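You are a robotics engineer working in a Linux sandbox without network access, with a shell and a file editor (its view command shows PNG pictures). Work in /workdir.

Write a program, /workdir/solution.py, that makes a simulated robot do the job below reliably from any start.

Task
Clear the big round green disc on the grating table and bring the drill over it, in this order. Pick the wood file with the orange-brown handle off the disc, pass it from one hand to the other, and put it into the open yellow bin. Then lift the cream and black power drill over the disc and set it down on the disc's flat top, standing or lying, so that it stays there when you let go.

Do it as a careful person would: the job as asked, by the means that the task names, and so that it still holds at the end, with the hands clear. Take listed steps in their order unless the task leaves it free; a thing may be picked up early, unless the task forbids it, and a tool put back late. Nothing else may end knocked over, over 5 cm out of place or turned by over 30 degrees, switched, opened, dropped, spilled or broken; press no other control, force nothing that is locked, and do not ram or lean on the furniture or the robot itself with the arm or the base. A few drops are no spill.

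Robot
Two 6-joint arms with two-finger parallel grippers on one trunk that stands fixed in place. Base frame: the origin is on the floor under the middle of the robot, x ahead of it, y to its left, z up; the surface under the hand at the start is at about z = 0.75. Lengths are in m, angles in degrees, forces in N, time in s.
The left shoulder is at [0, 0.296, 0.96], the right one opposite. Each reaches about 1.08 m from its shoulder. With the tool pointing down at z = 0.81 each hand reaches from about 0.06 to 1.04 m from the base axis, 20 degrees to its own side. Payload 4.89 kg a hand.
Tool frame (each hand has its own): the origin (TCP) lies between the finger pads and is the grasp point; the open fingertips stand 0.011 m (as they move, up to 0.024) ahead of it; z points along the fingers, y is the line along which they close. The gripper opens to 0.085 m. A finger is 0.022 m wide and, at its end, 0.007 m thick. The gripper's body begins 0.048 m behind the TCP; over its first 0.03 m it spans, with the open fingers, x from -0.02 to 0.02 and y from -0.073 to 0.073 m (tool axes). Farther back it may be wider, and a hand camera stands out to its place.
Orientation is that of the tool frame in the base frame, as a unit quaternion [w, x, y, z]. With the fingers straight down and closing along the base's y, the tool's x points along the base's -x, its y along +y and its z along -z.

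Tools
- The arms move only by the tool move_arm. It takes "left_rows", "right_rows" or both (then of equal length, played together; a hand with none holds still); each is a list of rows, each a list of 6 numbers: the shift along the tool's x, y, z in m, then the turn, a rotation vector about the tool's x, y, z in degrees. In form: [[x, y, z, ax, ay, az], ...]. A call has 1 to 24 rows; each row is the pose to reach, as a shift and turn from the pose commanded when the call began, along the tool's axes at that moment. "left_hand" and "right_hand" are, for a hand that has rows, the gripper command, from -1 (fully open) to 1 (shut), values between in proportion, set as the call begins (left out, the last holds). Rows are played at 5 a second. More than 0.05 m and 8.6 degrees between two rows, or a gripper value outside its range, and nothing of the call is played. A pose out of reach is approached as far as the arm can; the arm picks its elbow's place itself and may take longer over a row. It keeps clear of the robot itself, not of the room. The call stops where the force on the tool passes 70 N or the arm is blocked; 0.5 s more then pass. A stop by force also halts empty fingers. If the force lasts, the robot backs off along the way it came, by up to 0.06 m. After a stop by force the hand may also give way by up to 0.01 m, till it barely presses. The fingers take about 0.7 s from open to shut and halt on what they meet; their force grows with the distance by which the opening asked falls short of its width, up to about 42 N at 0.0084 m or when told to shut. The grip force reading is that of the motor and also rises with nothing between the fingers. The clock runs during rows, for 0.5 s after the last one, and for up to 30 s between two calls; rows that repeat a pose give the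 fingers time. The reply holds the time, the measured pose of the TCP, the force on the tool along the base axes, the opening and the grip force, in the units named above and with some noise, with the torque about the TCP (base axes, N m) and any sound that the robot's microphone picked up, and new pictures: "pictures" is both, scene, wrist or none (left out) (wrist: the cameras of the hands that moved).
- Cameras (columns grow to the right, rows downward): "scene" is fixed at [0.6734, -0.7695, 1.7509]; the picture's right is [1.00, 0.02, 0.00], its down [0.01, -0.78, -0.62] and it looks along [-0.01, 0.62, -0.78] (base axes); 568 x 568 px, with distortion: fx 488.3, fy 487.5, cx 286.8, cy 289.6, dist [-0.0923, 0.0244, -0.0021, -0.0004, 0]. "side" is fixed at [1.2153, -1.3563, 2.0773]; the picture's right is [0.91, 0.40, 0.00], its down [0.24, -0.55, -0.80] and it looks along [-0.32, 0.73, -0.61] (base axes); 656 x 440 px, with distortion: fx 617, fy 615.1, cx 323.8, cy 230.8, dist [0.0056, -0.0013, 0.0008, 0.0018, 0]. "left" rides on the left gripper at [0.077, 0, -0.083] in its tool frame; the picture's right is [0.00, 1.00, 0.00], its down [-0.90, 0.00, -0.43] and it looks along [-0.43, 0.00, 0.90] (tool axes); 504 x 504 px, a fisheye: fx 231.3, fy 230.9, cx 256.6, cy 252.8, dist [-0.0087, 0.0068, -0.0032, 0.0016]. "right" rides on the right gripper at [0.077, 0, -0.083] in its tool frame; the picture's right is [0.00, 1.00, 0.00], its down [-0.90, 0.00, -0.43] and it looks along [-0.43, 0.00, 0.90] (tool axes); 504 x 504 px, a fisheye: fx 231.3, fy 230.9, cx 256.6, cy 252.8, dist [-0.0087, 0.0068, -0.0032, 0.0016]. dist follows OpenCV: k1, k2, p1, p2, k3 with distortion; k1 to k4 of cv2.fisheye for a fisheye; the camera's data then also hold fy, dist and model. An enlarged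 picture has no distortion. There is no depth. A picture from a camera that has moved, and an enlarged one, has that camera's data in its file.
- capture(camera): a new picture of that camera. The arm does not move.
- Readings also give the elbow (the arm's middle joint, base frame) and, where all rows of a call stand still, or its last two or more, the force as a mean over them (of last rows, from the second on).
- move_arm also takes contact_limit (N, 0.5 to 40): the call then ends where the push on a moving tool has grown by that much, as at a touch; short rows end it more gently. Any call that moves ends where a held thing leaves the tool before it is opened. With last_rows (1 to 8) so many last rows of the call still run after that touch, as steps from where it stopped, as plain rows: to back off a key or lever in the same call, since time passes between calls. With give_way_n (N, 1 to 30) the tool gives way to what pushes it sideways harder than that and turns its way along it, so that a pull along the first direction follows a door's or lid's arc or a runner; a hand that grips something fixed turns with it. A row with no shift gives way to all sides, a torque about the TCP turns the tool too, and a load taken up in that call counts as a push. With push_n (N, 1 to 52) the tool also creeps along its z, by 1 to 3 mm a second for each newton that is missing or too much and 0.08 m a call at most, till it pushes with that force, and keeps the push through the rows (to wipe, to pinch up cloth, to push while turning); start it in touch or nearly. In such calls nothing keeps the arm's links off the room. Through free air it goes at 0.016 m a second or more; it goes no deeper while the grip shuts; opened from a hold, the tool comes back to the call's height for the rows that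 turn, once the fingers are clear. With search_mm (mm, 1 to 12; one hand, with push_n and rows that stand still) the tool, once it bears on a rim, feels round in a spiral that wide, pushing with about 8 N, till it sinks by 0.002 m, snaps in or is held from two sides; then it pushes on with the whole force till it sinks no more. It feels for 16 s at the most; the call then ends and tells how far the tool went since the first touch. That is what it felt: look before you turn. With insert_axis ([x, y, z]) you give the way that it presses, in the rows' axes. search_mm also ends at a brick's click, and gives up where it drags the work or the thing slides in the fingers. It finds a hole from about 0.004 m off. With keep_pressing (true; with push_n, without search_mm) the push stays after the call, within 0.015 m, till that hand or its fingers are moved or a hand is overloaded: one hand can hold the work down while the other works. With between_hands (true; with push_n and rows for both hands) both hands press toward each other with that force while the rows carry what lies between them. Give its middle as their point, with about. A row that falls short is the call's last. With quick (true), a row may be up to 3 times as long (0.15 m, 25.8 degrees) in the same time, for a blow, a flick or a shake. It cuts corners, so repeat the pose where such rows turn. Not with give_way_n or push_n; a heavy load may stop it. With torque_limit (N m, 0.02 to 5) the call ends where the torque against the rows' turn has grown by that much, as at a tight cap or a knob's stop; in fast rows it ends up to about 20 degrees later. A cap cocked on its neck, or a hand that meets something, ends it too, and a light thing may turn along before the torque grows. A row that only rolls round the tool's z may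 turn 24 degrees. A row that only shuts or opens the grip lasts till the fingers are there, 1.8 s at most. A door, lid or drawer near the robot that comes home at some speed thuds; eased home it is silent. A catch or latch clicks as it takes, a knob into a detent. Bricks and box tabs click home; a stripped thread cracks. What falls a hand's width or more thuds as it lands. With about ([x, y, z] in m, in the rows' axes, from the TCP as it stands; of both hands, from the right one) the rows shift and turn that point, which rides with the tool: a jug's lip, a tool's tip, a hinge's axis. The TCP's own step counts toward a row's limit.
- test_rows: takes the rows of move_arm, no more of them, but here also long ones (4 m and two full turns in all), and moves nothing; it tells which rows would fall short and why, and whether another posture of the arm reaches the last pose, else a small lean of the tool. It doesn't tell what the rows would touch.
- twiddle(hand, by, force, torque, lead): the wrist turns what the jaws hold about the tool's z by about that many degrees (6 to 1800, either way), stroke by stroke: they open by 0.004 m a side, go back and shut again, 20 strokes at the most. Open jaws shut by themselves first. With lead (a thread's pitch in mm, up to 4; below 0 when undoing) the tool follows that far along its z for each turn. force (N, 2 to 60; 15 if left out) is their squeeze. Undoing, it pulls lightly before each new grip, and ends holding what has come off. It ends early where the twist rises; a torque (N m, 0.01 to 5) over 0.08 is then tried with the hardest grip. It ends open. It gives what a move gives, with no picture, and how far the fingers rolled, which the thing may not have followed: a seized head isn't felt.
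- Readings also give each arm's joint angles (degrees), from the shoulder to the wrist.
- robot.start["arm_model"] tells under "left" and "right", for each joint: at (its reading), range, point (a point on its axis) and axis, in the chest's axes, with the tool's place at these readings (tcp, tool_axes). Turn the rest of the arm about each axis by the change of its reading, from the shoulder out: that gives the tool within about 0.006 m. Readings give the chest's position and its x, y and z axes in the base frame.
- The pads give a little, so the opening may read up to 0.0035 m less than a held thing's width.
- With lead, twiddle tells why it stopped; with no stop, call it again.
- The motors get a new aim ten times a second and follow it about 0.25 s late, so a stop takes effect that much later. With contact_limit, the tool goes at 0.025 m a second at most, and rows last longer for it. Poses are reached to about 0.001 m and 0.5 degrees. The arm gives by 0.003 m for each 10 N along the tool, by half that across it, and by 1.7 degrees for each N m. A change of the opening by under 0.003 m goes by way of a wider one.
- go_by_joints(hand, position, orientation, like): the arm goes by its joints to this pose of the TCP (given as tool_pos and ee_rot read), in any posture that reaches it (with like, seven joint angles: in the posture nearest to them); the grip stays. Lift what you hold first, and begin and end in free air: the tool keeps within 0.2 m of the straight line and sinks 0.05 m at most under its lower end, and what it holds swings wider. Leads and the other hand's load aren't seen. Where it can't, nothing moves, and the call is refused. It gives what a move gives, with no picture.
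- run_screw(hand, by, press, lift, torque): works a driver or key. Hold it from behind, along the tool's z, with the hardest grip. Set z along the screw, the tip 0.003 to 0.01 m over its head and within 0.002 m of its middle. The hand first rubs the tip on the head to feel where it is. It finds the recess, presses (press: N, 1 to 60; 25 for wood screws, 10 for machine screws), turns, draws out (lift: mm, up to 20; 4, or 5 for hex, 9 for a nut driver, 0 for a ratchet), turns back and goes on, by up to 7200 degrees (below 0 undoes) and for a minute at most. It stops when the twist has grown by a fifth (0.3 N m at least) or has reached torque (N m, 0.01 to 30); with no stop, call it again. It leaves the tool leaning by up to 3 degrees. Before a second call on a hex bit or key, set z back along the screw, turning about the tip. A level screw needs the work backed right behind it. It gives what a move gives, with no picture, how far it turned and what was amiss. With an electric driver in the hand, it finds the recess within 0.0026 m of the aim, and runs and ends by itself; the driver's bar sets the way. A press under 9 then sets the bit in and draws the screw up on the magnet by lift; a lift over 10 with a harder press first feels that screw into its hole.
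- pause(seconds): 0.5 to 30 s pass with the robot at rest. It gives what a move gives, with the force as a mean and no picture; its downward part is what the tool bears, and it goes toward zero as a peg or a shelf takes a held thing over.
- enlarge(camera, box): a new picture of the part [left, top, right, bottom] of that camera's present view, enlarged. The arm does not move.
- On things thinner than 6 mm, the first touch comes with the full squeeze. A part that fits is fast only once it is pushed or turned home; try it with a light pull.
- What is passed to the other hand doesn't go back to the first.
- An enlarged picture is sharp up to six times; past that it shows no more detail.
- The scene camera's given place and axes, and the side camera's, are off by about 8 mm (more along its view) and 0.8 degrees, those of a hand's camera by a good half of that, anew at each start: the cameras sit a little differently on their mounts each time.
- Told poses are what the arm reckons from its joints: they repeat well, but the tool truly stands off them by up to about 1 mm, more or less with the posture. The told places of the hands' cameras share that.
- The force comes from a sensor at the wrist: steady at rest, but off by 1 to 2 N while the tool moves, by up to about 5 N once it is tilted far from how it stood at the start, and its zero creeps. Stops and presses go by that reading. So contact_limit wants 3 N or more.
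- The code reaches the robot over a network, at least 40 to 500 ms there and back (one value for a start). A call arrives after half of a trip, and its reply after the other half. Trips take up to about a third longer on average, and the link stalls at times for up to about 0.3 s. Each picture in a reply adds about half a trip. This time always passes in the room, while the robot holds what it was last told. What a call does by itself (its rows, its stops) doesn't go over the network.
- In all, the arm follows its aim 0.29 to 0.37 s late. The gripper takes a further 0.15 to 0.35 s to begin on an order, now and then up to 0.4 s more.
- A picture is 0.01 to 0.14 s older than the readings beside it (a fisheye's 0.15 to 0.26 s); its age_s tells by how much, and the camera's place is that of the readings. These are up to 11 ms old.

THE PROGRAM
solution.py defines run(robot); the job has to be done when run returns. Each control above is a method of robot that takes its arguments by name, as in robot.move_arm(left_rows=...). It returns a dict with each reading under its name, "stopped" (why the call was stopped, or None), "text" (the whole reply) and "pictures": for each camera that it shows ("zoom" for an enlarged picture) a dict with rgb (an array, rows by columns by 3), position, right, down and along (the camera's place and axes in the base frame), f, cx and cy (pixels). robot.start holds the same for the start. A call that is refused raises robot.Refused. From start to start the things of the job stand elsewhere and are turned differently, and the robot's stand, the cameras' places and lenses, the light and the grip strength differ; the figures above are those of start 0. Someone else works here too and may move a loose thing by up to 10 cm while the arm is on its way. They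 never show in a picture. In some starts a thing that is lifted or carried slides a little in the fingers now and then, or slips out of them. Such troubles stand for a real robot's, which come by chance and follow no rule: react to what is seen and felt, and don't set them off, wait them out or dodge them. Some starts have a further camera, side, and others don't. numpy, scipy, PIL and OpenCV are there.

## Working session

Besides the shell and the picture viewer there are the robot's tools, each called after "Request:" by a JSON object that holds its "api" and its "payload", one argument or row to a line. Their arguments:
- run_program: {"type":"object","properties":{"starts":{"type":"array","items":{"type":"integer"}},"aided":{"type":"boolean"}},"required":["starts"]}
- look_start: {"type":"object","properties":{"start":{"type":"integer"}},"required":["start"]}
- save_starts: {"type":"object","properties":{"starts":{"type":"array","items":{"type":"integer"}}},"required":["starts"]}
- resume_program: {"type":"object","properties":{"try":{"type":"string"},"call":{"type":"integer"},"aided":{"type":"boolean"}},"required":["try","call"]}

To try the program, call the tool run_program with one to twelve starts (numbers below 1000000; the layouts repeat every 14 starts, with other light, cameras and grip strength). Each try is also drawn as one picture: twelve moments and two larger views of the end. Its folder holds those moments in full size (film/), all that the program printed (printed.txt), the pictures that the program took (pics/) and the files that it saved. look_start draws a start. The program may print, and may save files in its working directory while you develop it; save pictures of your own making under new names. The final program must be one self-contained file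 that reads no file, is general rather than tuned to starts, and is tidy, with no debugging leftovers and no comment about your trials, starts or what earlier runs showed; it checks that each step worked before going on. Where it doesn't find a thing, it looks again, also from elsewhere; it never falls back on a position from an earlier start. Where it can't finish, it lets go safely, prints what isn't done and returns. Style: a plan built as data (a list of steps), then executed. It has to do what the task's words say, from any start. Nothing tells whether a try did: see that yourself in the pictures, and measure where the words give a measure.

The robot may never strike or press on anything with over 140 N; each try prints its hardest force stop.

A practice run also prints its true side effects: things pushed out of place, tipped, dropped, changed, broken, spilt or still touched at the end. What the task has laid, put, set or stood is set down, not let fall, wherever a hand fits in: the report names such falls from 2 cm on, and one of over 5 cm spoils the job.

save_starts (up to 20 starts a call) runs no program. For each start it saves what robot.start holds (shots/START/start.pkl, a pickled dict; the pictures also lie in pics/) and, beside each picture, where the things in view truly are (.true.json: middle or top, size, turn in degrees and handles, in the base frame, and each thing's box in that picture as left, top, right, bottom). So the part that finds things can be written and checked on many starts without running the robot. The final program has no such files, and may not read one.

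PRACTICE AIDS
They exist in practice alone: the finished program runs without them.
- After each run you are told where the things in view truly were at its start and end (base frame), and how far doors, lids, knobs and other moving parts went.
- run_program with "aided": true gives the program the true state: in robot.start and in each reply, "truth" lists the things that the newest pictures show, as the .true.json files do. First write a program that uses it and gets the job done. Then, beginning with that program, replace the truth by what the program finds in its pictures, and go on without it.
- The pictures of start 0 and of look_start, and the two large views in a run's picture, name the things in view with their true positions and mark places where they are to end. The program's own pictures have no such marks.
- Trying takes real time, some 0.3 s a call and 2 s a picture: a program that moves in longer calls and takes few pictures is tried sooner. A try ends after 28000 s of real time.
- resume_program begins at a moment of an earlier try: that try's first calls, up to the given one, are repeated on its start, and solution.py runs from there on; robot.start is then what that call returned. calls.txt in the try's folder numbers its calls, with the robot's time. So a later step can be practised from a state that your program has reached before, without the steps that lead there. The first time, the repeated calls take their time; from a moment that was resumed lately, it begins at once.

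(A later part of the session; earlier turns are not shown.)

View /workdir/dev/m1.png

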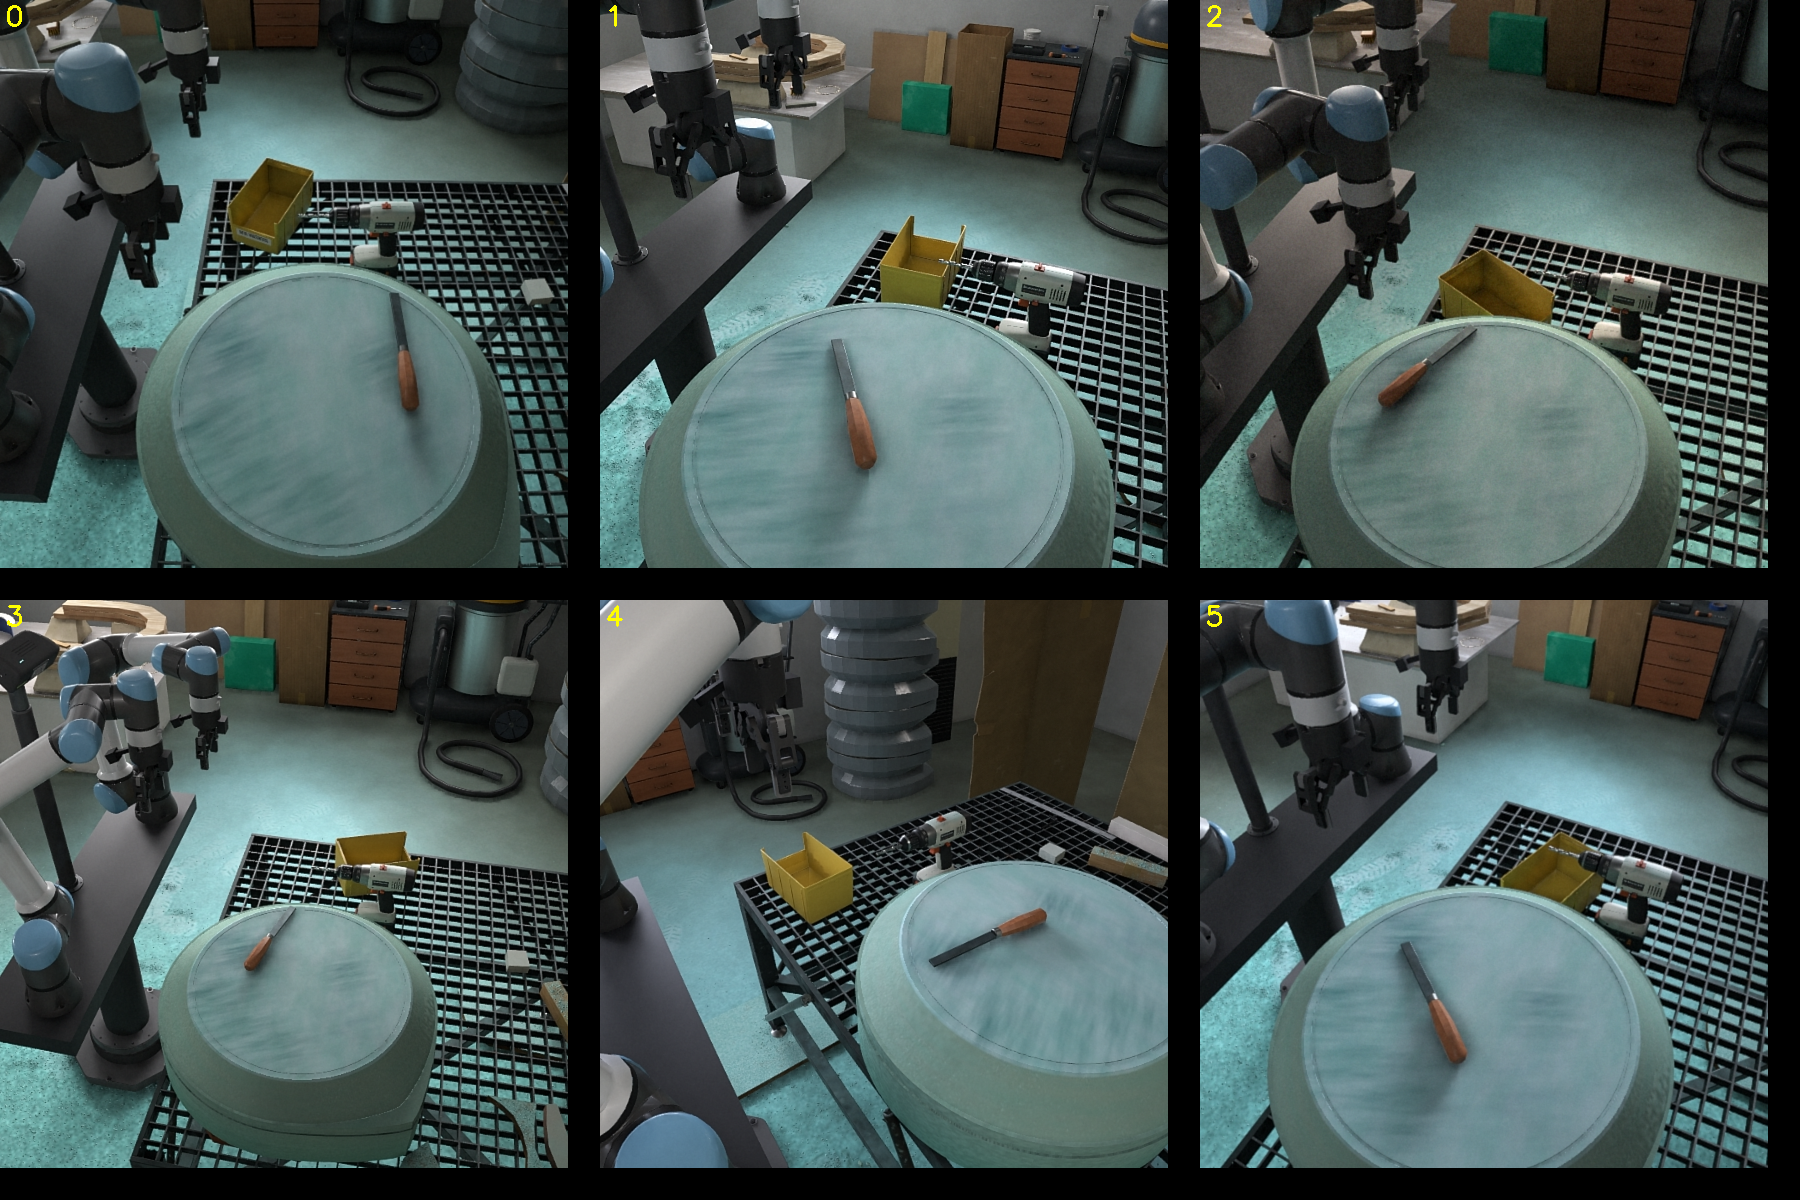

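View /workdir/dev/m2.png

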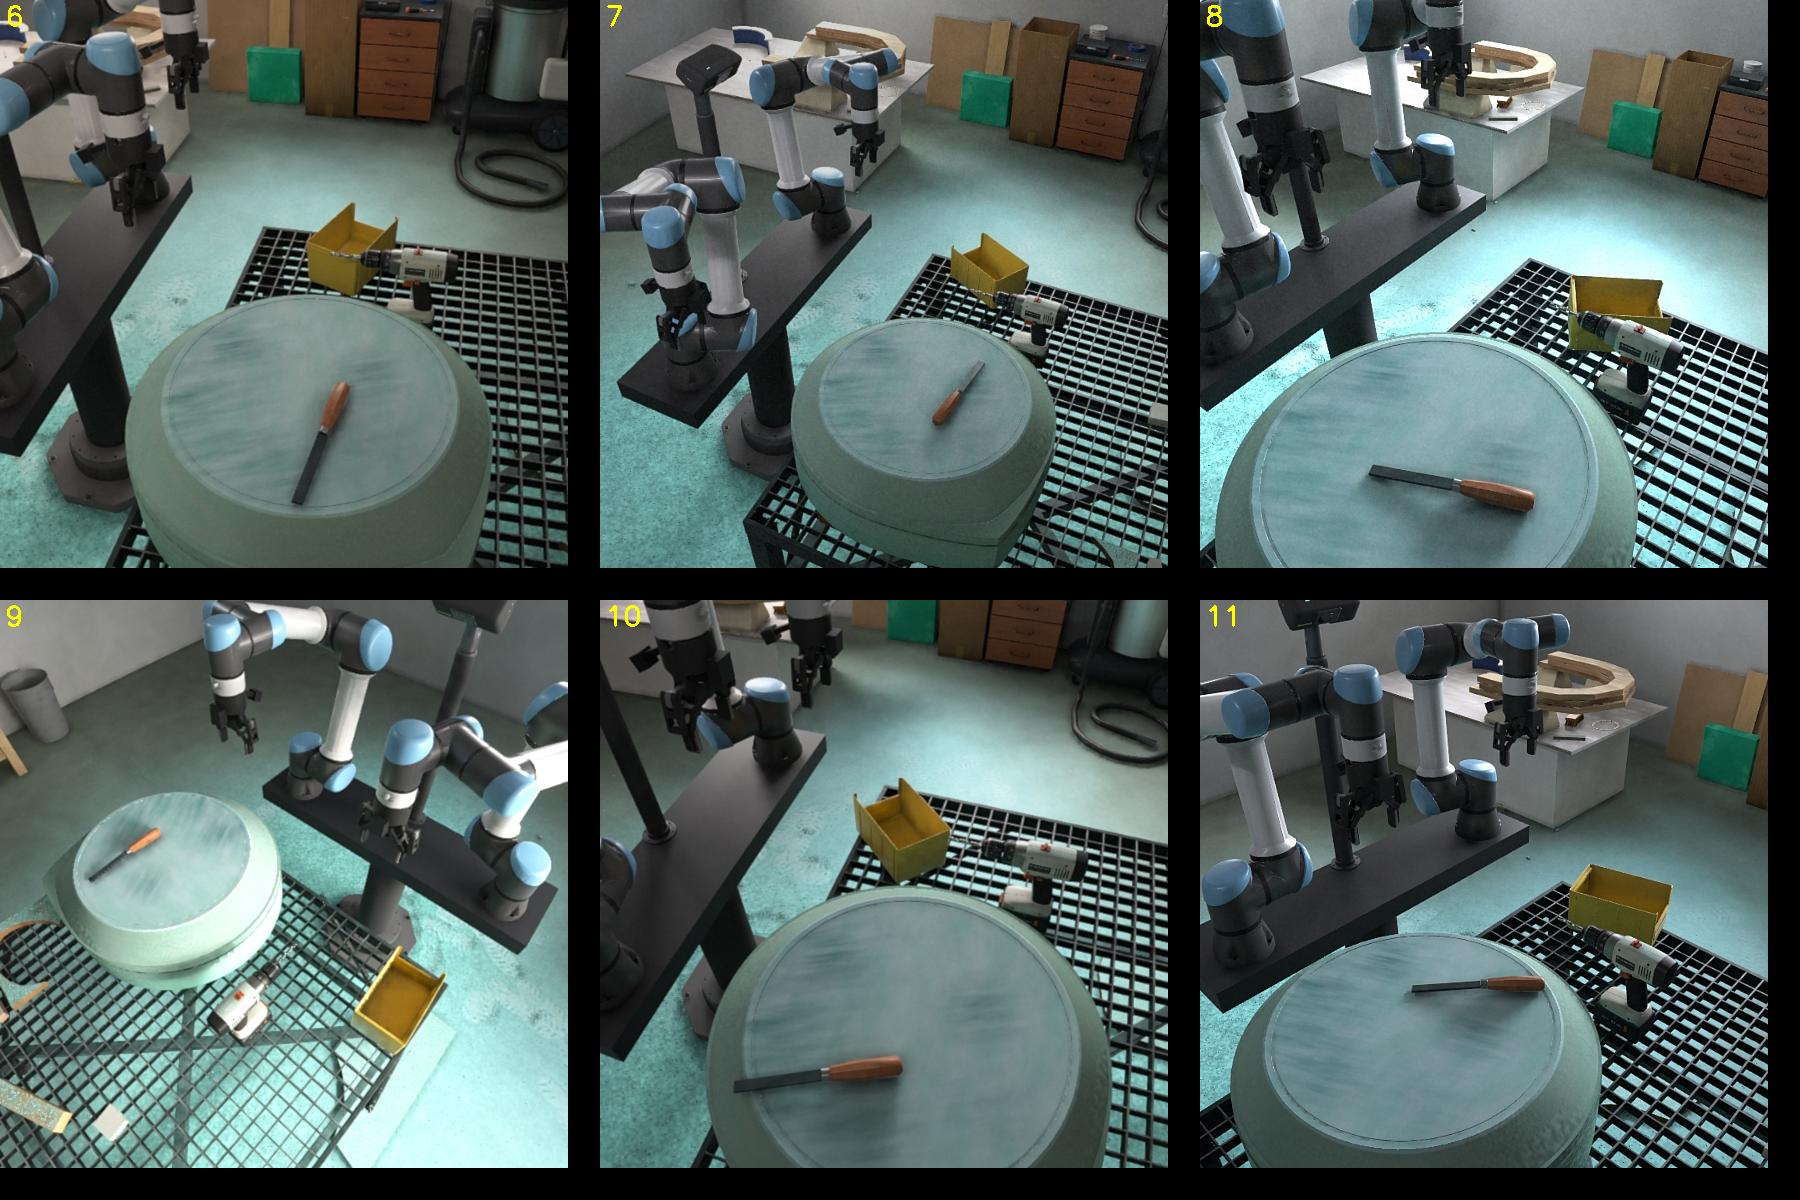

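View /workdir/dev/m3.png

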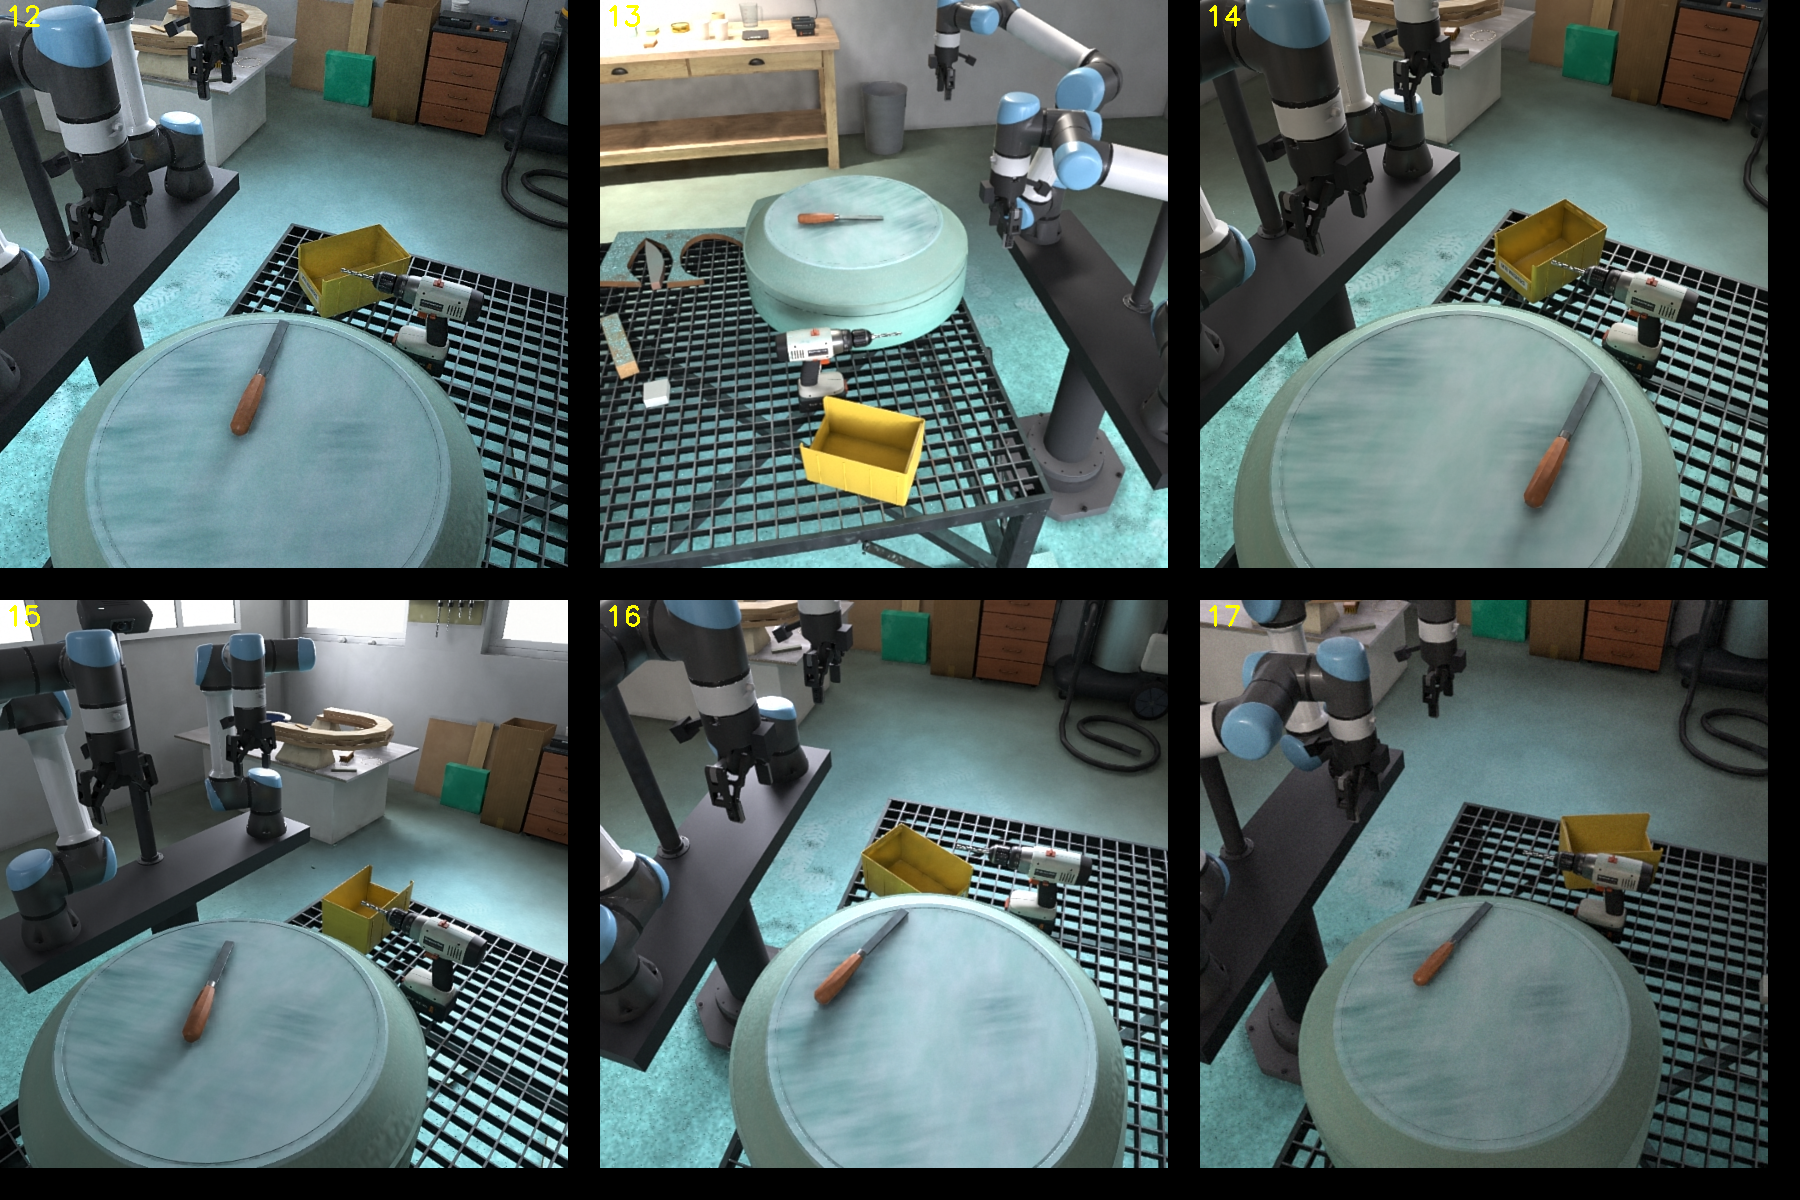

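```bash
cd /workdir; cat > dev/tab.py <<'E'
import pickle,json,glob,sys
for i in range(20):
    s=pickle.load(open(f'shots/{i}/start.pkl','rb'))
    T={}
    for f in glob.glob(f'shots/{i}/pics/*.true.json'):
        for t in json.load(open(f))['things']: T[t['name']]=t
    f=T['wood file'];b=T['parts bin'];d=T['power drill'];g=T['green disc top']
    print(i,'F',f['centre'],f['yaw'],f['tilt'],'B',b['centre'],b['yaw'],'D',d['centre'],d['yaw'],'G',g['top'],g['yaw'],[k for k in T if k not in('wood file','parts bin','power drill','green disc top','drill chuck','drill torque collar')])
    print('     L',s['left_tool_pos'],s['left_ee_rot'],'R',s['right_tool_pos'],s['right_ee_rot'],s['chest position'],f['size'],b['size'],d['size'],d['foot_top_z'], [ (c,p['rgb'].shape[:2],round(p['f'])) for c,p in s['pictures'].items()])
E
python3 dev/tab.py
```

```text
0 F [0.855, -0.33, 1.012] 89.0 4 B [0.598, 0.239, 0.812] -24.0 D [0.888, 0.058, 0.888] 180.0 G [0.714, -0.406, 0.997] 0.0 []
     L [0.4677, 0.076, 1.1982] [0.0, 0.0, 1.0, 0.0] R [0.4631, -0.3168, 1.2277] [0.0, 0.001, 1.0, 0.0] [0.0, -0.0001, 0.9599] [0.245, 0.03, 0.03] [0.15, 0.235, 0.125] [0.152, 0.07, 0.183] [0.797, 0.98] [('scene', (568, 568), 488), ('right', (504, 504), 231), ('left', (504, 504), 231), ('side', (440, 656), 617)]
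1 F [0.716, -0.386, 1.012] 123.0 4 B [0.644, 0.217, 0.812] -179.0 D [0.938, 0.058, 0.888] 180.0 G [0.764, -0.406, 0.997] 0.0 []
     L [0.3746, 0.1006, 1.2372] [0.0, 0.0, 1.0, 0.0] R [0.4718, -0.3026, 1.263] [0.0, 0.0, 1.0, 0.0] [-0.0, 0.0001, 0.9601] [0.245, 0.03, 0.03] [0.15, 0.235, 0.125] [0.152, 0.07, 0.183] [0.797, 0.98] [('scene', (568, 568), 547), ('right', (504, 504), 231), ('left', (504, 504), 231), ('side', (440, 656), 617)]
2 F [0.575, -0.309, 1.012] 70.0 4 B [0.578, 0.063, 0.812] 64.0 D [0.888, 0.058, 0.888] 180.0 G [0.714, -0.406, 0.997] 0.0 ['round green disc']
     L [0.3832, 0.0624, 1.2729] [0.0, 0.0, 1.0, 0.0] R [0.5166, -0.3449, 1.2324] [0.0, 0.0, 1.0, 0.0] [-0.0, -0.0, 0.9598] [0.245, 0.03, 0.03] [0.15, 0.235, 0.125] [0.152, 0.07, 0.183] [0.797, 0.98] [('scene', (568, 568), 688), ('right', (504, 504), 231), ('left', (504, 504), 231), ('side', (440, 656), 385)]
3 F [0.625, -0.285, 1.012] 75.0 4 B [0.845, 0.272, 0.812] 111.0 D [0.888, 0.058, 0.888] 180.0 G [0.714, -0.406, 0.997] 0.0 []
     L [0.3729, 0.1082, 1.2505] [0.0, 0.0, 1.0, 0.0] R [0.3312, -0.2025, 1.3275] [0.001, 0.0, 1.0, 0.0] [-0.0001, -0.0001, 0.9601] [0.245, 0.03, 0.03] [0.15, 0.235, 0.125] [0.152, 0.07, 0.183] [0.797, 0.98] [('scene', (568, 568), 690), ('right', (504, 504), 231), ('left', (504, 504), 231), ('side', (440, 656), 348)]
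4 F [0.638, -0.351, 1.012] 172.0 4 B [0.564, 0.249, 0.812] -175.0 D [0.888, 0.058, 0.888] 180.0 G [0.714, -0.406, 0.997] 0.0 []
     L [0.3704, 0.117, 1.3127] [0.0, -0.001, 1.0, 0.0] R [0.3464, -0.1749, 1.3229] [0.0, -0.001, 1.0, 0.001] [0.0001, 0.0, 0.9598] [0.245, 0.03, 0.03] [0.15, 0.235, 0.125] [0.152, 0.07, 0.183] [0.797, 0.98] [('scene', (568, 568), 466), ('right', (504, 504), 231), ('left', (504, 504), 231), ('side', (440, 656), 617)]
5 F [0.701, -0.372, 1.012] 141.0 4 B [0.738, 0.128, 0.812] -16.0 D [0.938, 0.108, 0.888] 180.0 G [0.764, -0.356, 0.997] 0.0 []
     L [0.4608, 0.1124, 1.1992] [0.0, 0.0, 1.0, -0.001] R [0.4987, -0.2558, 1.2342] [0.0, 0.0, 1.0, 0.0] [-0.0002, -0.0, 0.9601] [0.245, 0.03, 0.03] [0.15, 0.235, 0.125] [0.152, 0.07, 0.183] [0.797, 0.98] [('scene', (568, 568), 514), ('right', (504, 504), 231), ('left', (504, 504), 231), ('side', (440, 656), 617)]
6 F [0.814, -0.579, 1.012] -97.0 4 B [0.744, 0.23, 0.812] 159.0 D [0.938, 0.008, 0.888] 180.0 G [0.764, -0.456, 0.997] 0.0 []
     L [0.3794, 0.0807, 1.283] [0.0, 0.0, 1.0, 0.0] R [0.4428, -0.3433, 1.2593] [0.0, 0.0, 1.0, 0.0] [-0.0001, 0.0, 0.9599] [0.245, 0.03, 0.03] [0.15, 0.235, 0.125] [0.152, 0.07, 0.183] [0.797, 0.98] [('scene', (568, 568), 682), ('right', (504, 504), 231), ('left', (504, 504), 231), ('side', (440, 656), 617)]
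7 F [0.85, -0.334, 1.012] 83.0 4 B [0.69, 0.39, 0.812] -120.0 D [0.938, 0.108, 0.888] 180.0 G [0.764, -0.356, 0.997] 0.0 []
     L [0.3653, 0.133, 1.271] [0.0, 0.0, 1.0, 0.001] R [0.3357, -0.6493, 1.2662] [0.0, 0.0, 1.0, 0.0] [-0.0001, -0.0001, 0.9602] [0.245, 0.03, 0.03] [0.15, 0.235, 0.125] [0.152, 0.07, 0.183] [0.797, 0.98] [('scene', (568, 568), 690), ('right', (504, 504), 231), ('left', (504, 504), 231), ('side', (440, 656), 518)]
8 F [0.836, -0.489, 1.012] -159.0 4 B [0.805, 0.214, 0.812] 120.0 D [0.938, 0.008, 0.888] 180.0 G [0.764, -0.456, 0.997] 0.0 []
     L [0.3712, 0.1123, 1.3028] [-0.001, 0.0, 1.0, 0.0] R [0.4305, -0.3592, 1.2857] [-0.001, 0.002, 1.0, 0.0] [-0.0002, -0.0001, 0.9599] [0.245, 0.03, 0.03] [0.15, 0.235, 0.125] [0.152, 0.07, 0.183] [0.797, 0.98] [('scene', (568, 568), 533), ('right', (504, 504), 231), ('left', (504, 504), 231), ('side', (440, 656), 617)]
9 F [0.799, -0.48, 1.012] -3.0 4 B [0.569, 0.338, 0.812] -86.0 D [0.888, 0.058, 0.888] 180.0 G [0.714, -0.406, 0.997] 0.0 []
     L [0.4561, 0.13, 1.1996] [0.001, 0.0, 1.0, -0.001] R [0.453, -0.3298, 1.2567] [0.0, -0.001, 1.0, 0.0] [0.0, -0.0, 0.96] [0.245, 0.03, 0.03] [0.15, 0.235, 0.125] [0.152, 0.07, 0.183] [0.797, 0.98] [('scene', (568, 568), 405), ('right', (504, 504), 231), ('left', (504, 504), 231), ('side', (440, 656), 412)]
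10 F [0.614, -0.538, 1.011] -156.0 5 B [0.519, 0.191, 0.812] -133.0 D [0.888, 0.058, 0.888] 180.0 G [0.714, -0.406, 0.997] 0.0 []
     L [0.3799, 0.0787, 1.2376] [0.0, 0.0, 1.0, 0.0] R [0.3323, -0.2004, 1.3171] [0.0, 0.0, 1.0, 0.0] [0.0, -0.0, 0.9598] [0.245, 0.03, 0.03] [0.15, 0.235, 0.125] [0.152, 0.07, 0.183] [0.797, 0.98] [('scene', (568, 568), 533), ('right', (504, 504), 231), ('left', (504, 504), 231), ('side', (440, 656), 542)]
11 F [0.742, -0.276, 1.012] -137.0 4 B [0.649, 0.353, 0.812] 105.0 D [0.888, 0.058, 0.888] 180.0 G [0.714, -0.406, 0.997] 0.0 []
     L [0.4435, 0.1688, 1.2404] [0.0, 0.0, 1.0, 0.0] R [0.4832, -0.2834, 1.2429] [0.0, -0.001, 1.0, 0.0] [0.0001, -0.0001, 0.96] [0.245, 0.03, 0.03] [0.15, 0.235, 0.125] [0.152, 0.07, 0.183] [0.797, 0.98] [('scene', (568, 568), 664), ('right', (504, 504), 231), ('left', (504, 504), 231), ('side', (440, 656), 504)]
12 F [0.657, -0.297, 1.012] 97.0 4 B [0.652, 0.221, 0.812] -43.0 D [0.888, 0.058, 0.888] 180.0 G [0.714, -0.406, 0.997] 0.0 []
     L [0.374, 0.1048, 1.2815] [-0.001, 0.0, 1.0, 0.001] R [0.456, -0.3266, 1.2343] [0.0, 0.0, 1.0, 0.0] [-0.0, 0.0002, 0.96] [0.245, 0.03, 0.03] [0.15, 0.235, 0.125] [0.152, 0.07, 0.183] [0.797, 0.98] [('scene', (568, 568), 542), ('right', (504, 504), 231), ('left', (504, 504), 231), ('side', (440, 656), 617)]
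13 F [0.758, -0.288, 1.012] 175.0 4 B [0.795, 0.375, 0.812] 63.0 D [0.888, 0.158, 0.888] 180.0 G [0.714, -0.306, 0.997] 0.0 []
     L [0.4519, 0.1417, 1.1988] [0.0, 0.001, 1.0, -0.001] R [0.3773, -0.6227, 1.238] [0.001, 0.0, 1.0, 0.001] [-0.0002, -0.0, 0.96] [0.245, 0.03, 0.03] [0.15, 0.235, 0.125] [0.152, 0.07, 0.183] [0.797, 0.98] [('scene', (568, 568), 573), ('right', (504, 504), 231), ('left', (504, 504), 231), ('side', (440, 656), 496)]
14 F [0.855, -0.33, 1.012] 89.0 4 B [0.598, 0.239, 0.812] -24.0 D [0.888, 0.058, 0.888] 180.0 G [0.714, -0.406, 0.997] 0.0 ['round green disc']
     L [0.3811, 0.0715, 1.2325] [0.0, 0.0, 1.0, 0.0] R [0.5012, -0.3283, 1.2472] [0.0, 0.0, 1.0, 0.0] [-0.0, -0.0001, 0.96] [0.245, 0.03, 0.03] [0.15, 0.235, 0.125] [0.152, 0.07, 0.183] [0.797, 0.98] [('scene', (568, 568), 556), ('right', (504, 504), 231), ('left', (504, 504), 231), ('side', (440, 656), 617)]
15 F [0.716, -0.386, 1.012] 123.0 4 B [0.644, 0.217, 0.812] -179.0 D [0.938, 0.058, 0.888] 180.0 G [0.764, -0.406, 0.997] 0.0 []
     L [0.3847, 0.0519, 1.1984] [0.0, 0.0, 1.0, 0.0] R [0.4469, -0.3385, 1.2317] [0.0, 0.0, 1.0, 0.0] [0.0, -0.0, 0.9601] [0.245, 0.03, 0.03] [0.15, 0.235, 0.125] [0.152, 0.07, 0.183] [0.797, 0.98] [('scene', (568, 568), 474), ('right', (504, 504), 231), ('left', (504, 504), 231), ('side', (440, 656), 542)]
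16 F [0.575, -0.309, 1.012] 70.0 4 B [0.578, 0.063, 0.812] 64.0 D [0.888, 0.058, 0.888] 180.0 G [0.714, -0.406, 0.997] 0.0 []
     L [0.3757, 0.0989, 1.2678] [0.0, 0.0, 1.0, 0.001] R [0.3943, -0.2633, 1.2769] [0.001, 0.0, 1.0, 0.0] [-0.0002, -0.0001, 0.9601] [0.245, 0.03, 0.03] [0.15, 0.235, 0.125] [0.152, 0.07, 0.183] [0.797, 0.98] [('scene', (568, 568), 508), ('right', (504, 504), 231), ('left', (504, 504), 231), ('side', (440, 656), 617)]
17 F [0.625, -0.285, 1.012] 75.0 4 B [0.845, 0.272, 0.812] 111.0 D [0.888, 0.058, 0.888] 180.0 G [0.714, -0.406, 0.997] 0.0 []
     L [0.4503, 0.1495, 1.2456] [0.0, 0.0, 1.0, 0.0] R [0.4283, -0.2031, 1.2378] [0.0, -0.001, 1.0, 0.0] [0.0001, 0.0001, 0.9601] [0.245, 0.03, 0.03] [0.15, 0.235, 0.125] [0.152, 0.07, 0.183] [0.797, 0.98] [('scene', (568, 568), 690), ('right', (504, 504), 231), ('left', (504, 504), 231), ('side', (440, 656), 569)]
18 F [0.638, -0.351, 1.012] 172.0 4 B [0.564, 0.249, 0.812] -175.0 D [0.888, 0.058, 0.888] 180.0 G [0.714, -0.406, 0.997] 0.0 ['round green disc']
     L [0.3843, 0.054, 1.2755] [0.0, 0.0, 1.0, -0.001] R [0.4973, -0.3712, 1.2606] [-0.001, 0.0, 1.0, 0.0] [0.0001, -0.0, 0.96] [0.245, 0.03, 0.03] [0.15, 0.235, 0.125] [0.152, 0.07, 0.183] [0.797, 0.98] [('scene', (568, 568), 530), ('right', (504, 504), 231), ('left', (504, 504), 231), ('side', (440, 656), 617)]
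19 F [0.701, -0.372, 1.012] 141.0 4 B [0.738, 0.128, 0.812] -16.0 D [0.938, 0.108, 0.888] 180.0 G [0.764, -0.356, 0.997] 0.0 []
     L [0.4661, 0.088, 1.1985] [0.0, 0.0, 1.0, 0.0] R [0.4606, -0.3197, 1.2437] [0.0, 0.0, 1.0, 0.0] [0.0, -0.0, 0.9599] [0.245, 0.03, 0.03] [0.15, 0.235, 0.125] [0.152, 0.07, 0.183] [0.797, 0.98] [('scene', (568, 568), 690), ('right', (504, 504), 231), ('left', (504, 504), 231), ('side', (440, 656), 388)]
```

Request:
{"api": "look_start", "payload": {
  "start": 13
}}

```text
clock: 0.0
left_tool_pos: [0.4519, 0.1417, 1.1988]
left_ee_rot: [0.0, 0.001, 1.0, -0.001]
left_contact_force: [0.0, 0.0, 0.0]
left_torque: [0.0, 0.0, 0.0]
left_grip_width: 0.0851
left_grip_force: 0.1
left_joint angles: [19.2, -3.5, 0.0, 85.2, 81.7, 89.9, 19.1]
left_elbow: [0.0329, 0.4218, 1.3839]
right_tool_pos: [0.3773, -0.6227, 1.238]
right_ee_rot: [0.001, 0.0, 1.0, 0.001]
right_contact_force: [0.0, 0.0, 0.0]
right_torque: [0.0, 0.0, 0.0]
right_grip_width: 0.0851
right_grip_force: 0.0
right_joint angles: [-53.5, -16.9, 0.0, 90.1, 73.2, 89.9, -53.4]
right_elbow: [-0.008, -0.317, 1.367]
chest position: [-0.0002, -0.0, 0.96]
chest axes: [[1.0, 0.0, 0.0], [0.0, 1.0, 0.0], [0.0, 0.0, 1.0]]
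pictures: runs/002_start13/pics/000_scene.png, runs/002_start13/pics/000_right.png, runs/002_start13/pics/000_left.png, runs/002_start13/pics/000_side.png
```

```bash
cd /workdir; grep -h -o '{"name": "round green disc[^}]*}' shots/*/pics/*.true.json; python3 - <<'E'
import pickle,cv2,numpy as np
ims=[]
for i,c,box in [(13,'scene',(160,310,340,510)),(12,'scene',(290,200,500,400)),(8,'scene',(330,250,510,440)),(9,'scene',(190,330,450,480)),(11,'scene',(350,250,500,450)),(4,'scene',(150,190,380,340))]:
    s=pickle.load(open(f'shots/{i}/start.pkl','rb'))
    im=s['pictures'][c]['rgb'][box[1]:box[3],box[0]:box[2],::-1]
    k=600/max(im.shape[:2]); im=cv2.resize(im,None,fx=k,fy=k,interpolation=cv2.INTER_CUBIC)
    o=np.zeros((600,600,3),np.uint8); im=im[:600,:600]; o[:im.shape[0],:im.shape[1]]=im; ims.append(o)
cv2.imwrite('dev/m1.png',np.vstack([np.hstack(ims[:3]),np.hstack(ims[3:])]))
E
```

```text
{"name": "round green disc", "centre": [0.715, -0.406, 0.888], "size": [0.673, 0.672, 0.218], "yaw": 0.0, "tilt": 0, "foot_top_z": [0.779, 0.997], "box": [18, 185, 217, 409]}
{"name": "round green disc", "centre": [0.715, -0.406, 0.888], "size": [0.673, 0.672, 0.218], "yaw": 0.0, "tilt": 0, "foot_top_z": [0.779, 0.997], "box": [99, 134, 363, 379]}
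{"name": "round green disc", "centre": [0.715, -0.406, 0.888], "size": [0.673, 0.672, 0.218], "yaw": 0.0, "tilt": 0, "foot_top_z": [0.779, 0.997], "box": [29, 302, 483, 582]}
{"name": "round green disc", "centre": [0.715, -0.406, 0.888], "size": [0.673, 0.672, 0.218], "yaw": 0.0, "tilt": 0, "foot_top_z": [0.779, 0.997], "box": [156, 248, 421, 464]}
{"name": "round green disc", "centre": [0.715, -0.406, 0.888], "size": [0.673, 0.672, 0.218], "yaw": 0.0, "tilt": 0, "foot_top_z": [0.779, 0.997], "box": [30, 181, 221, 390]}
{"name": "round green disc", "centre": [0.715, -0.406, 0.888], "size": [0.673, 0.672, 0.218], "yaw": 0.0, "tilt": 0, "foot_top_z": [0.779, 0.997], "box": [116, 135, 378, 373]}
{"name": "round green disc", "centre": [0.715, -0.406, 0.888], "size": [0.673, 0.672, 0.218], "yaw": 0.0, "tilt": 0, "foot_top_z": [0.779, 0.997], "box": [63, 285, 509, 580]}
{"name": "round green disc", "centre": [0.715, -0.406, 0.888], "size": [0.673, 0.672, 0.218], "yaw": 0.0, "tilt": 0, "foot_top_z": [0.779, 0.997], "box": [183, 247, 452, 464]}
{"name": "round green disc", "centre": [0.715, -0.406, 0.888], "size": [0.673, 0.672, 0.218], "yaw": 0.0, "tilt": 0, "foot_top_z": [0.779, 0.997], "box": [27, 180, 217, 390]}
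{"name": "round green disc", "centre": [0.715, -0.406, 0.888], "size": [0.673, 0.672, 0.218], "yaw": 0.0, "tilt": 0, "foot_top_z": [0.779, 0.997], "box": [99, 124, 371, 377]}
{"name": "round green disc", "centre": [0.715, -0.406, 0.888], "size": [0.673, 0.672, 0.218], "yaw": 0.0, "tilt": 0, "foot_top_z": [0.779, 0.997], "box": [89, 315, 484, 580]}
{"name": "round green disc", "centre": [0.715, -0.406, 0.888], "size": [0.673, 0.672, 0.218], "yaw": 0.0, "tilt": 0, "foot_top_z": [0.779, 0.997], "box": [47, 151, 334, 374]}
```

View /workdir/dev/m1.png

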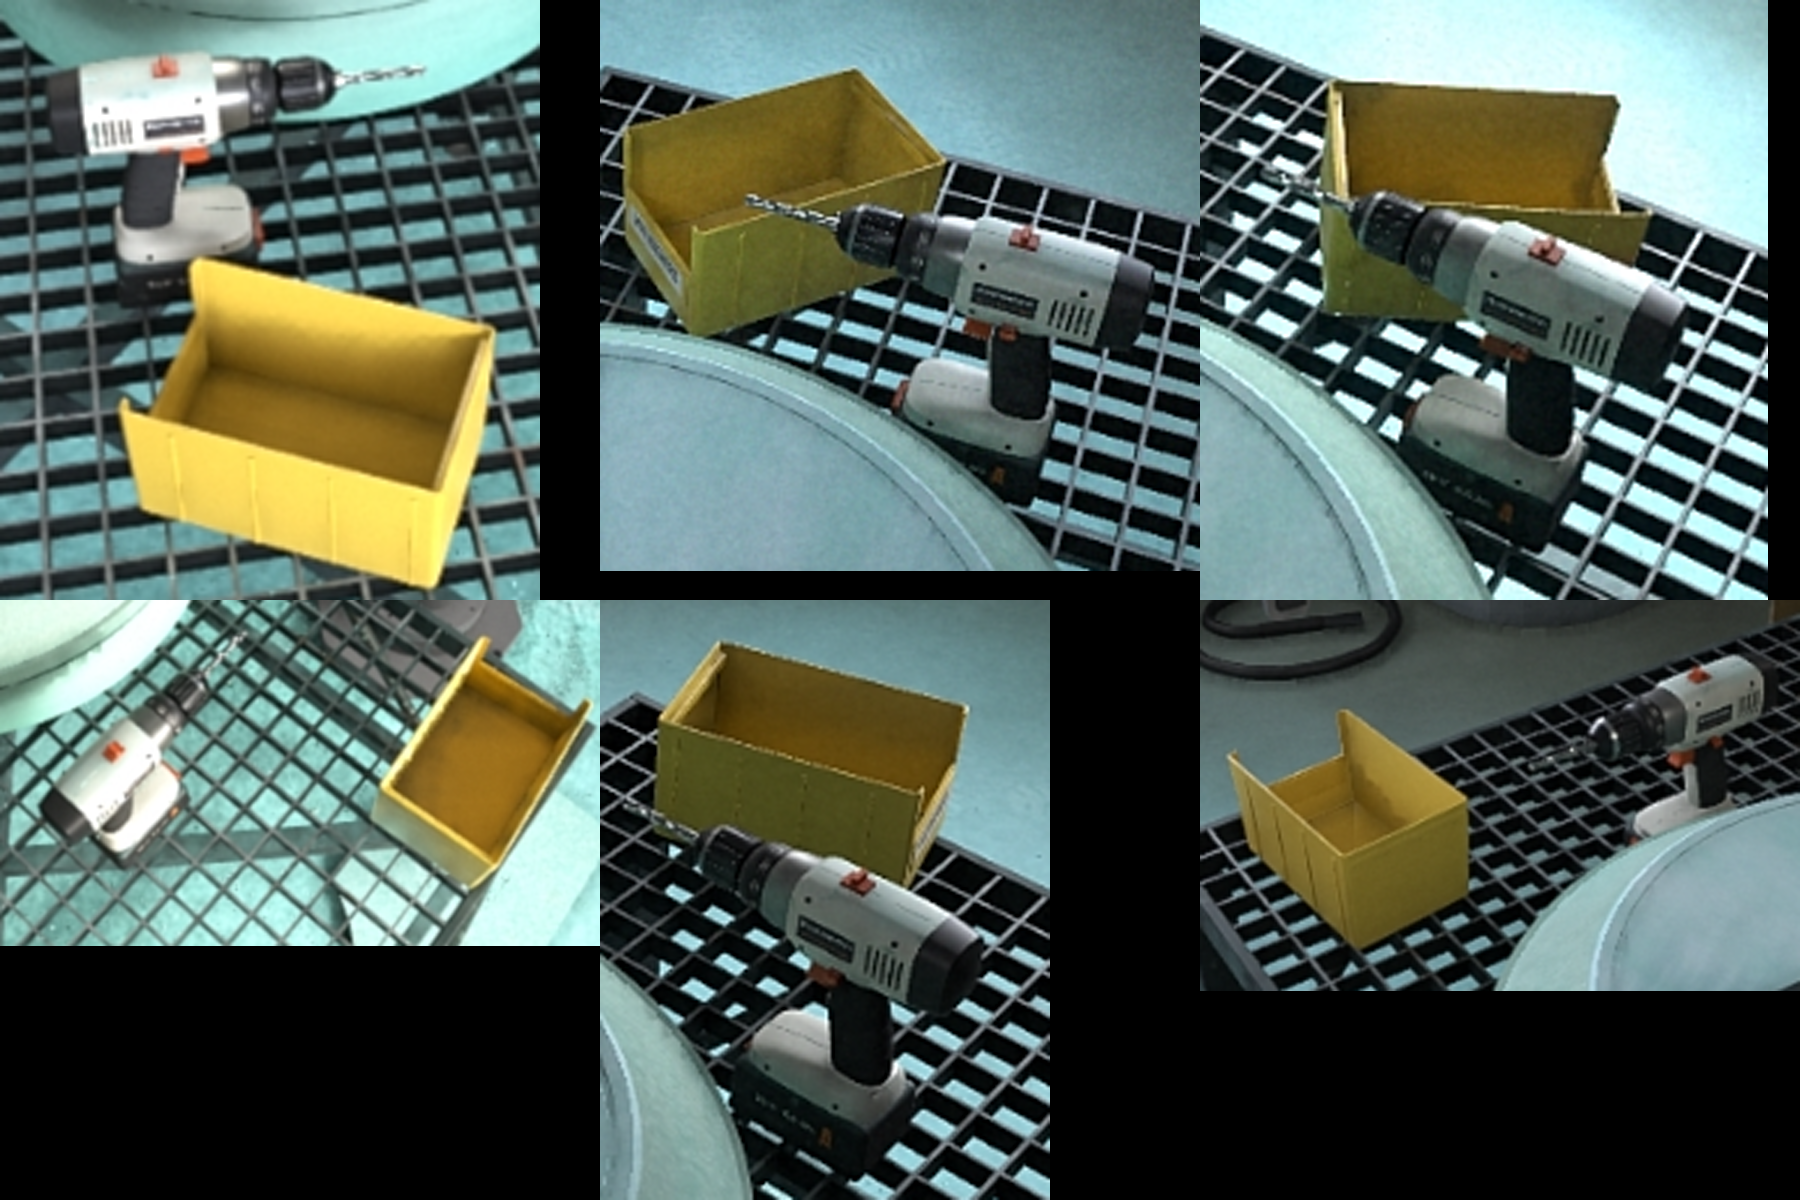

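```bash
cd /workdir; cat > dev/lib0.py <<'E'
import math, pickle
import numpy as np, cv2
from scipy.spatial.transform import Rotation as Rot
UP=np.array([0,0,1.0])
def unit(v):
    v=np.asarray(v,float); return v/np.linalg.norm(v)
def axes(z,x):
    z=unit(z); x=unit(np.asarray(x,float)-z*np.dot(x,z)); return np.column_stack([x,np.cross(z,x),z])
def down(yaw):
    a=math.radians(yaw); return axes(-UP,[-math.cos(a),-math.sin(a),0])
def project(c,P):
    P=np.atleast_2d(P)-np.asarray(c['position']); x=P@np.asarray(c['right']); y=P@np.asarray(c['down']); z=P@np.asarray(c['along'])
    k=c.get('dist'); 
    if c.get('model')=='fisheye':
        r=np.hypot(x,y)+1e-12; t=np.arctan2(r,z); s=t*(1+k[0]*t**2+k[1]*t**4+k[2]*t**6+k[3]*t**8)/r; a,b=x*s,y*s
    else:
        a,b=x/z,y/z
        if k is not None:
            r2=a*a+b*b; s=1+k[0]*r2+k[1]*r2**2+k[4]*r2**3
            a,b=a*s+2*k[2]*a*b+k[3]*(r2+2*a*a), b*s+k[2]*(r2+2*b*b)+2*k[3]*a*b
    return np.column_stack([c['f']*a+c['cx'],c.get('fy',c['f'])*b+c['cy']])
def rays(c,uv):
    uv=np.atleast_2d(np.asarray(uv,float)); a=(uv[:,0]-c['cx'])/c['f']; b=(uv[:,1]-c['cy'])/c.get('fy',c['f']); k=c.get('dist')
    if c.get('model')=='fisheye':
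        r=np.hypot(a,b)+1e-12; t=r.copy()
        for _ in range(6): t=r/(1+k[0]*t**2+k[1]*t**4+k[2]*t**6+k[3]*t**8)
        d=np.column_stack([a/r*np.sin(t),b/r*np.sin(t),np.cos(t)])
    else:
        if k is not None:
            q=cv2.undistortPoints(np.column_stack([a,b]).reshape(-1,1,2),np.eye(3),np.asarray(k,float)).reshape(-1,2); a,b=q[:,0],q[:,1]
        d=np.column_stack([a,b,np.ones_like(a)]); d/=np.linalg.norm(d,axis=1)[:,None]
    return d@np.array([c['right'],c['down'],c['along']])
class Rig:
    def __init__(s,robot):
        s.robot=robot; s.last=robot.start; s.log=[]
    def pose(s,h):
        q=s.last[h+'_ee_rot']; return np.array(s.last[h+'_tool_pos']),Rot.from_quat([q[1],q[2],q[3],q[0]]).as_matrix()
    def rows(s,h,p,R,n):
        p0,R0=s.pose(h); d=R0.T@(np.asarray(p)-p0); w=Rot.from_matrix(R0.T@R).as_rotvec(degrees=True)
        return [list(map(float,np.r_[d,w]*(i+1)/n)) for i in range(n)]
    def go(s,h,p,R=None,grip=None,step=0.04,**kw):
        for _ in range(6):
            p0,R0=s.pose(h); R=R0 if R is None else R
            n=max(1,int(math.ceil(max(np.linalg.norm(np.asarray(p)-p0)/step,Rot.from_matrix(R0.T@R).magnitude()*57.3/7.5))))
            a={h+'_rows':s.rows(h,p,R,n)[:24]}
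            if grip is not None: a[h+'_hand']=grip
            s.last=s.robot.move_arm(**a,**kw)
            if s.last['stopped']: print('STOP',s.last['stopped'],s.last[h+'_tool_pos'],s.last[h+'_contact_force']); break
            if n<=24: break
        return s.last
    def grip(s,h,g,n=5):
        s.last=s.robot.move_arm(**{h+'_rows':[[0]*6]*n,h+'_hand':g}); return s.last
    def shot(s,cam,tag):
        r=s.robot.capture(camera=cam); c=r['pictures'][cam]; s.keep(tag,c); return c
    def zoom(s,cam,box,tag):
        r=s.robot.enlarge(camera=cam,box=[int(b) for b in box]); c=r['pictures']['zoom']; s.keep(tag,c); return c
    def keep(s,tag,c):
        pickle.dump(dict(c=c,last={k:v for k,v in s.last.items() if k not in('pictures',)}),open(tag+'.pkl','wb')); cv2.imwrite(tag+'.png',c['rgb'][:,:,::-1])
    def zoom_at(s,cam,c,P,half,tag):
        u,v=project(c,P)[0]; H,W=c['rgb'].shape[:2]
        u=min(max(u,half),W-half); v=min(max(v,half),H-half)
        return s.zoom(cam,[u-half,v-half,u+half,v+half],tag)
def look_pose(eye,target,xdir):
    al=unit(np.asarray(target)-eye); C=axes(al,xdir)
    Ct=axes([-0.43,0,0.903],[1,0,0]); R=C@Ct.T
    return np.asarray(eye)-R@np.array([0.077,0,-0.083]),R
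E
cat > dev/e1.py <<'E'
def run(robot):
    g=Rig(robot); T={t['name']:t for t in robot.start['truth']}
    print(robot.start['truth'])
    B=np.array(T['parts bin']['centre']); D=np.array(T['power drill']['centre']); F=np.array(T['wood file']['centre'])
    sc=robot.start['pictures']['scene']
    g.zoom_at('scene',sc,B,70,'x_bin_scene'); c=g.zoom_at('scene',sc,D+[-0.05,0,0],75,'x_drill_scene')
    print({k:v for k,v in c.items() if k!='rgb'},c['rgb'].shape)
    g.zoom_at('scene',sc,g.pose('left')[0]+[0,0,0.07],70,'x_hand_scene')
    a=math.radians(T['parts bin']['yaw']); bx=np.array([math.cos(a),math.sin(a),0]); by=np.cross(UP,bx)
    for tag,eye,xd in [('top',B+[0,0,0.36],[-1,0,0]),('a',B+by*0.2+[0,0,0.3],[-1,0,0]),('b',B-by*0.15+[0,0,0.33],[-1,0,0]),('c',B+bx*0.25+[0,0,0.22],[-1,0,0])]:
        p,R=look_pose(eye,B,xd); r=g.go('left',p,R)
        if tag=='top': print(r['text'], r.keys())
        c=g.shot('left','x_bin_'+tag); c=g.zoom_at('left',c,B,110,'x_bin_z'+tag)
        print({k:v for k,v in c.items() if k!='rgb'},c['rgb'].shape)
    Dc=D+[-0.04,0,0]
    for tag,eye,xd in [('side',Dc+[0,0.33,0.12],[0,0,1]),('obl',Dc+[-0.1,0.2,0.3],[-1,0,0]),('top',Dc+[0,0,0.36],[-1,0,0])]:
        p,R=look_pose(eye,Dc,xd); r=g.go('left',p,R)
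        c=g.shot('left','x_drill_'+tag); c=g.zoom_at('left',c,Dc,120,'x_drill_z'+tag)
    for tag,eye,xd in [('top',F+[0,0,0.27],[-1,0,0]),('side',F+[0,-0.25,0.15],[0,0,1])]:
        p,R=look_pose(eye,F,xd); r=g.go('right',p,R)
        c=g.shot('right','x_file_'+tag); c=g.zoom_at('right',c,F,120,'x_file_z'+tag)
E
cat dev/lib0.py dev/e1.py > solution.py
```

```text
(no output)
```

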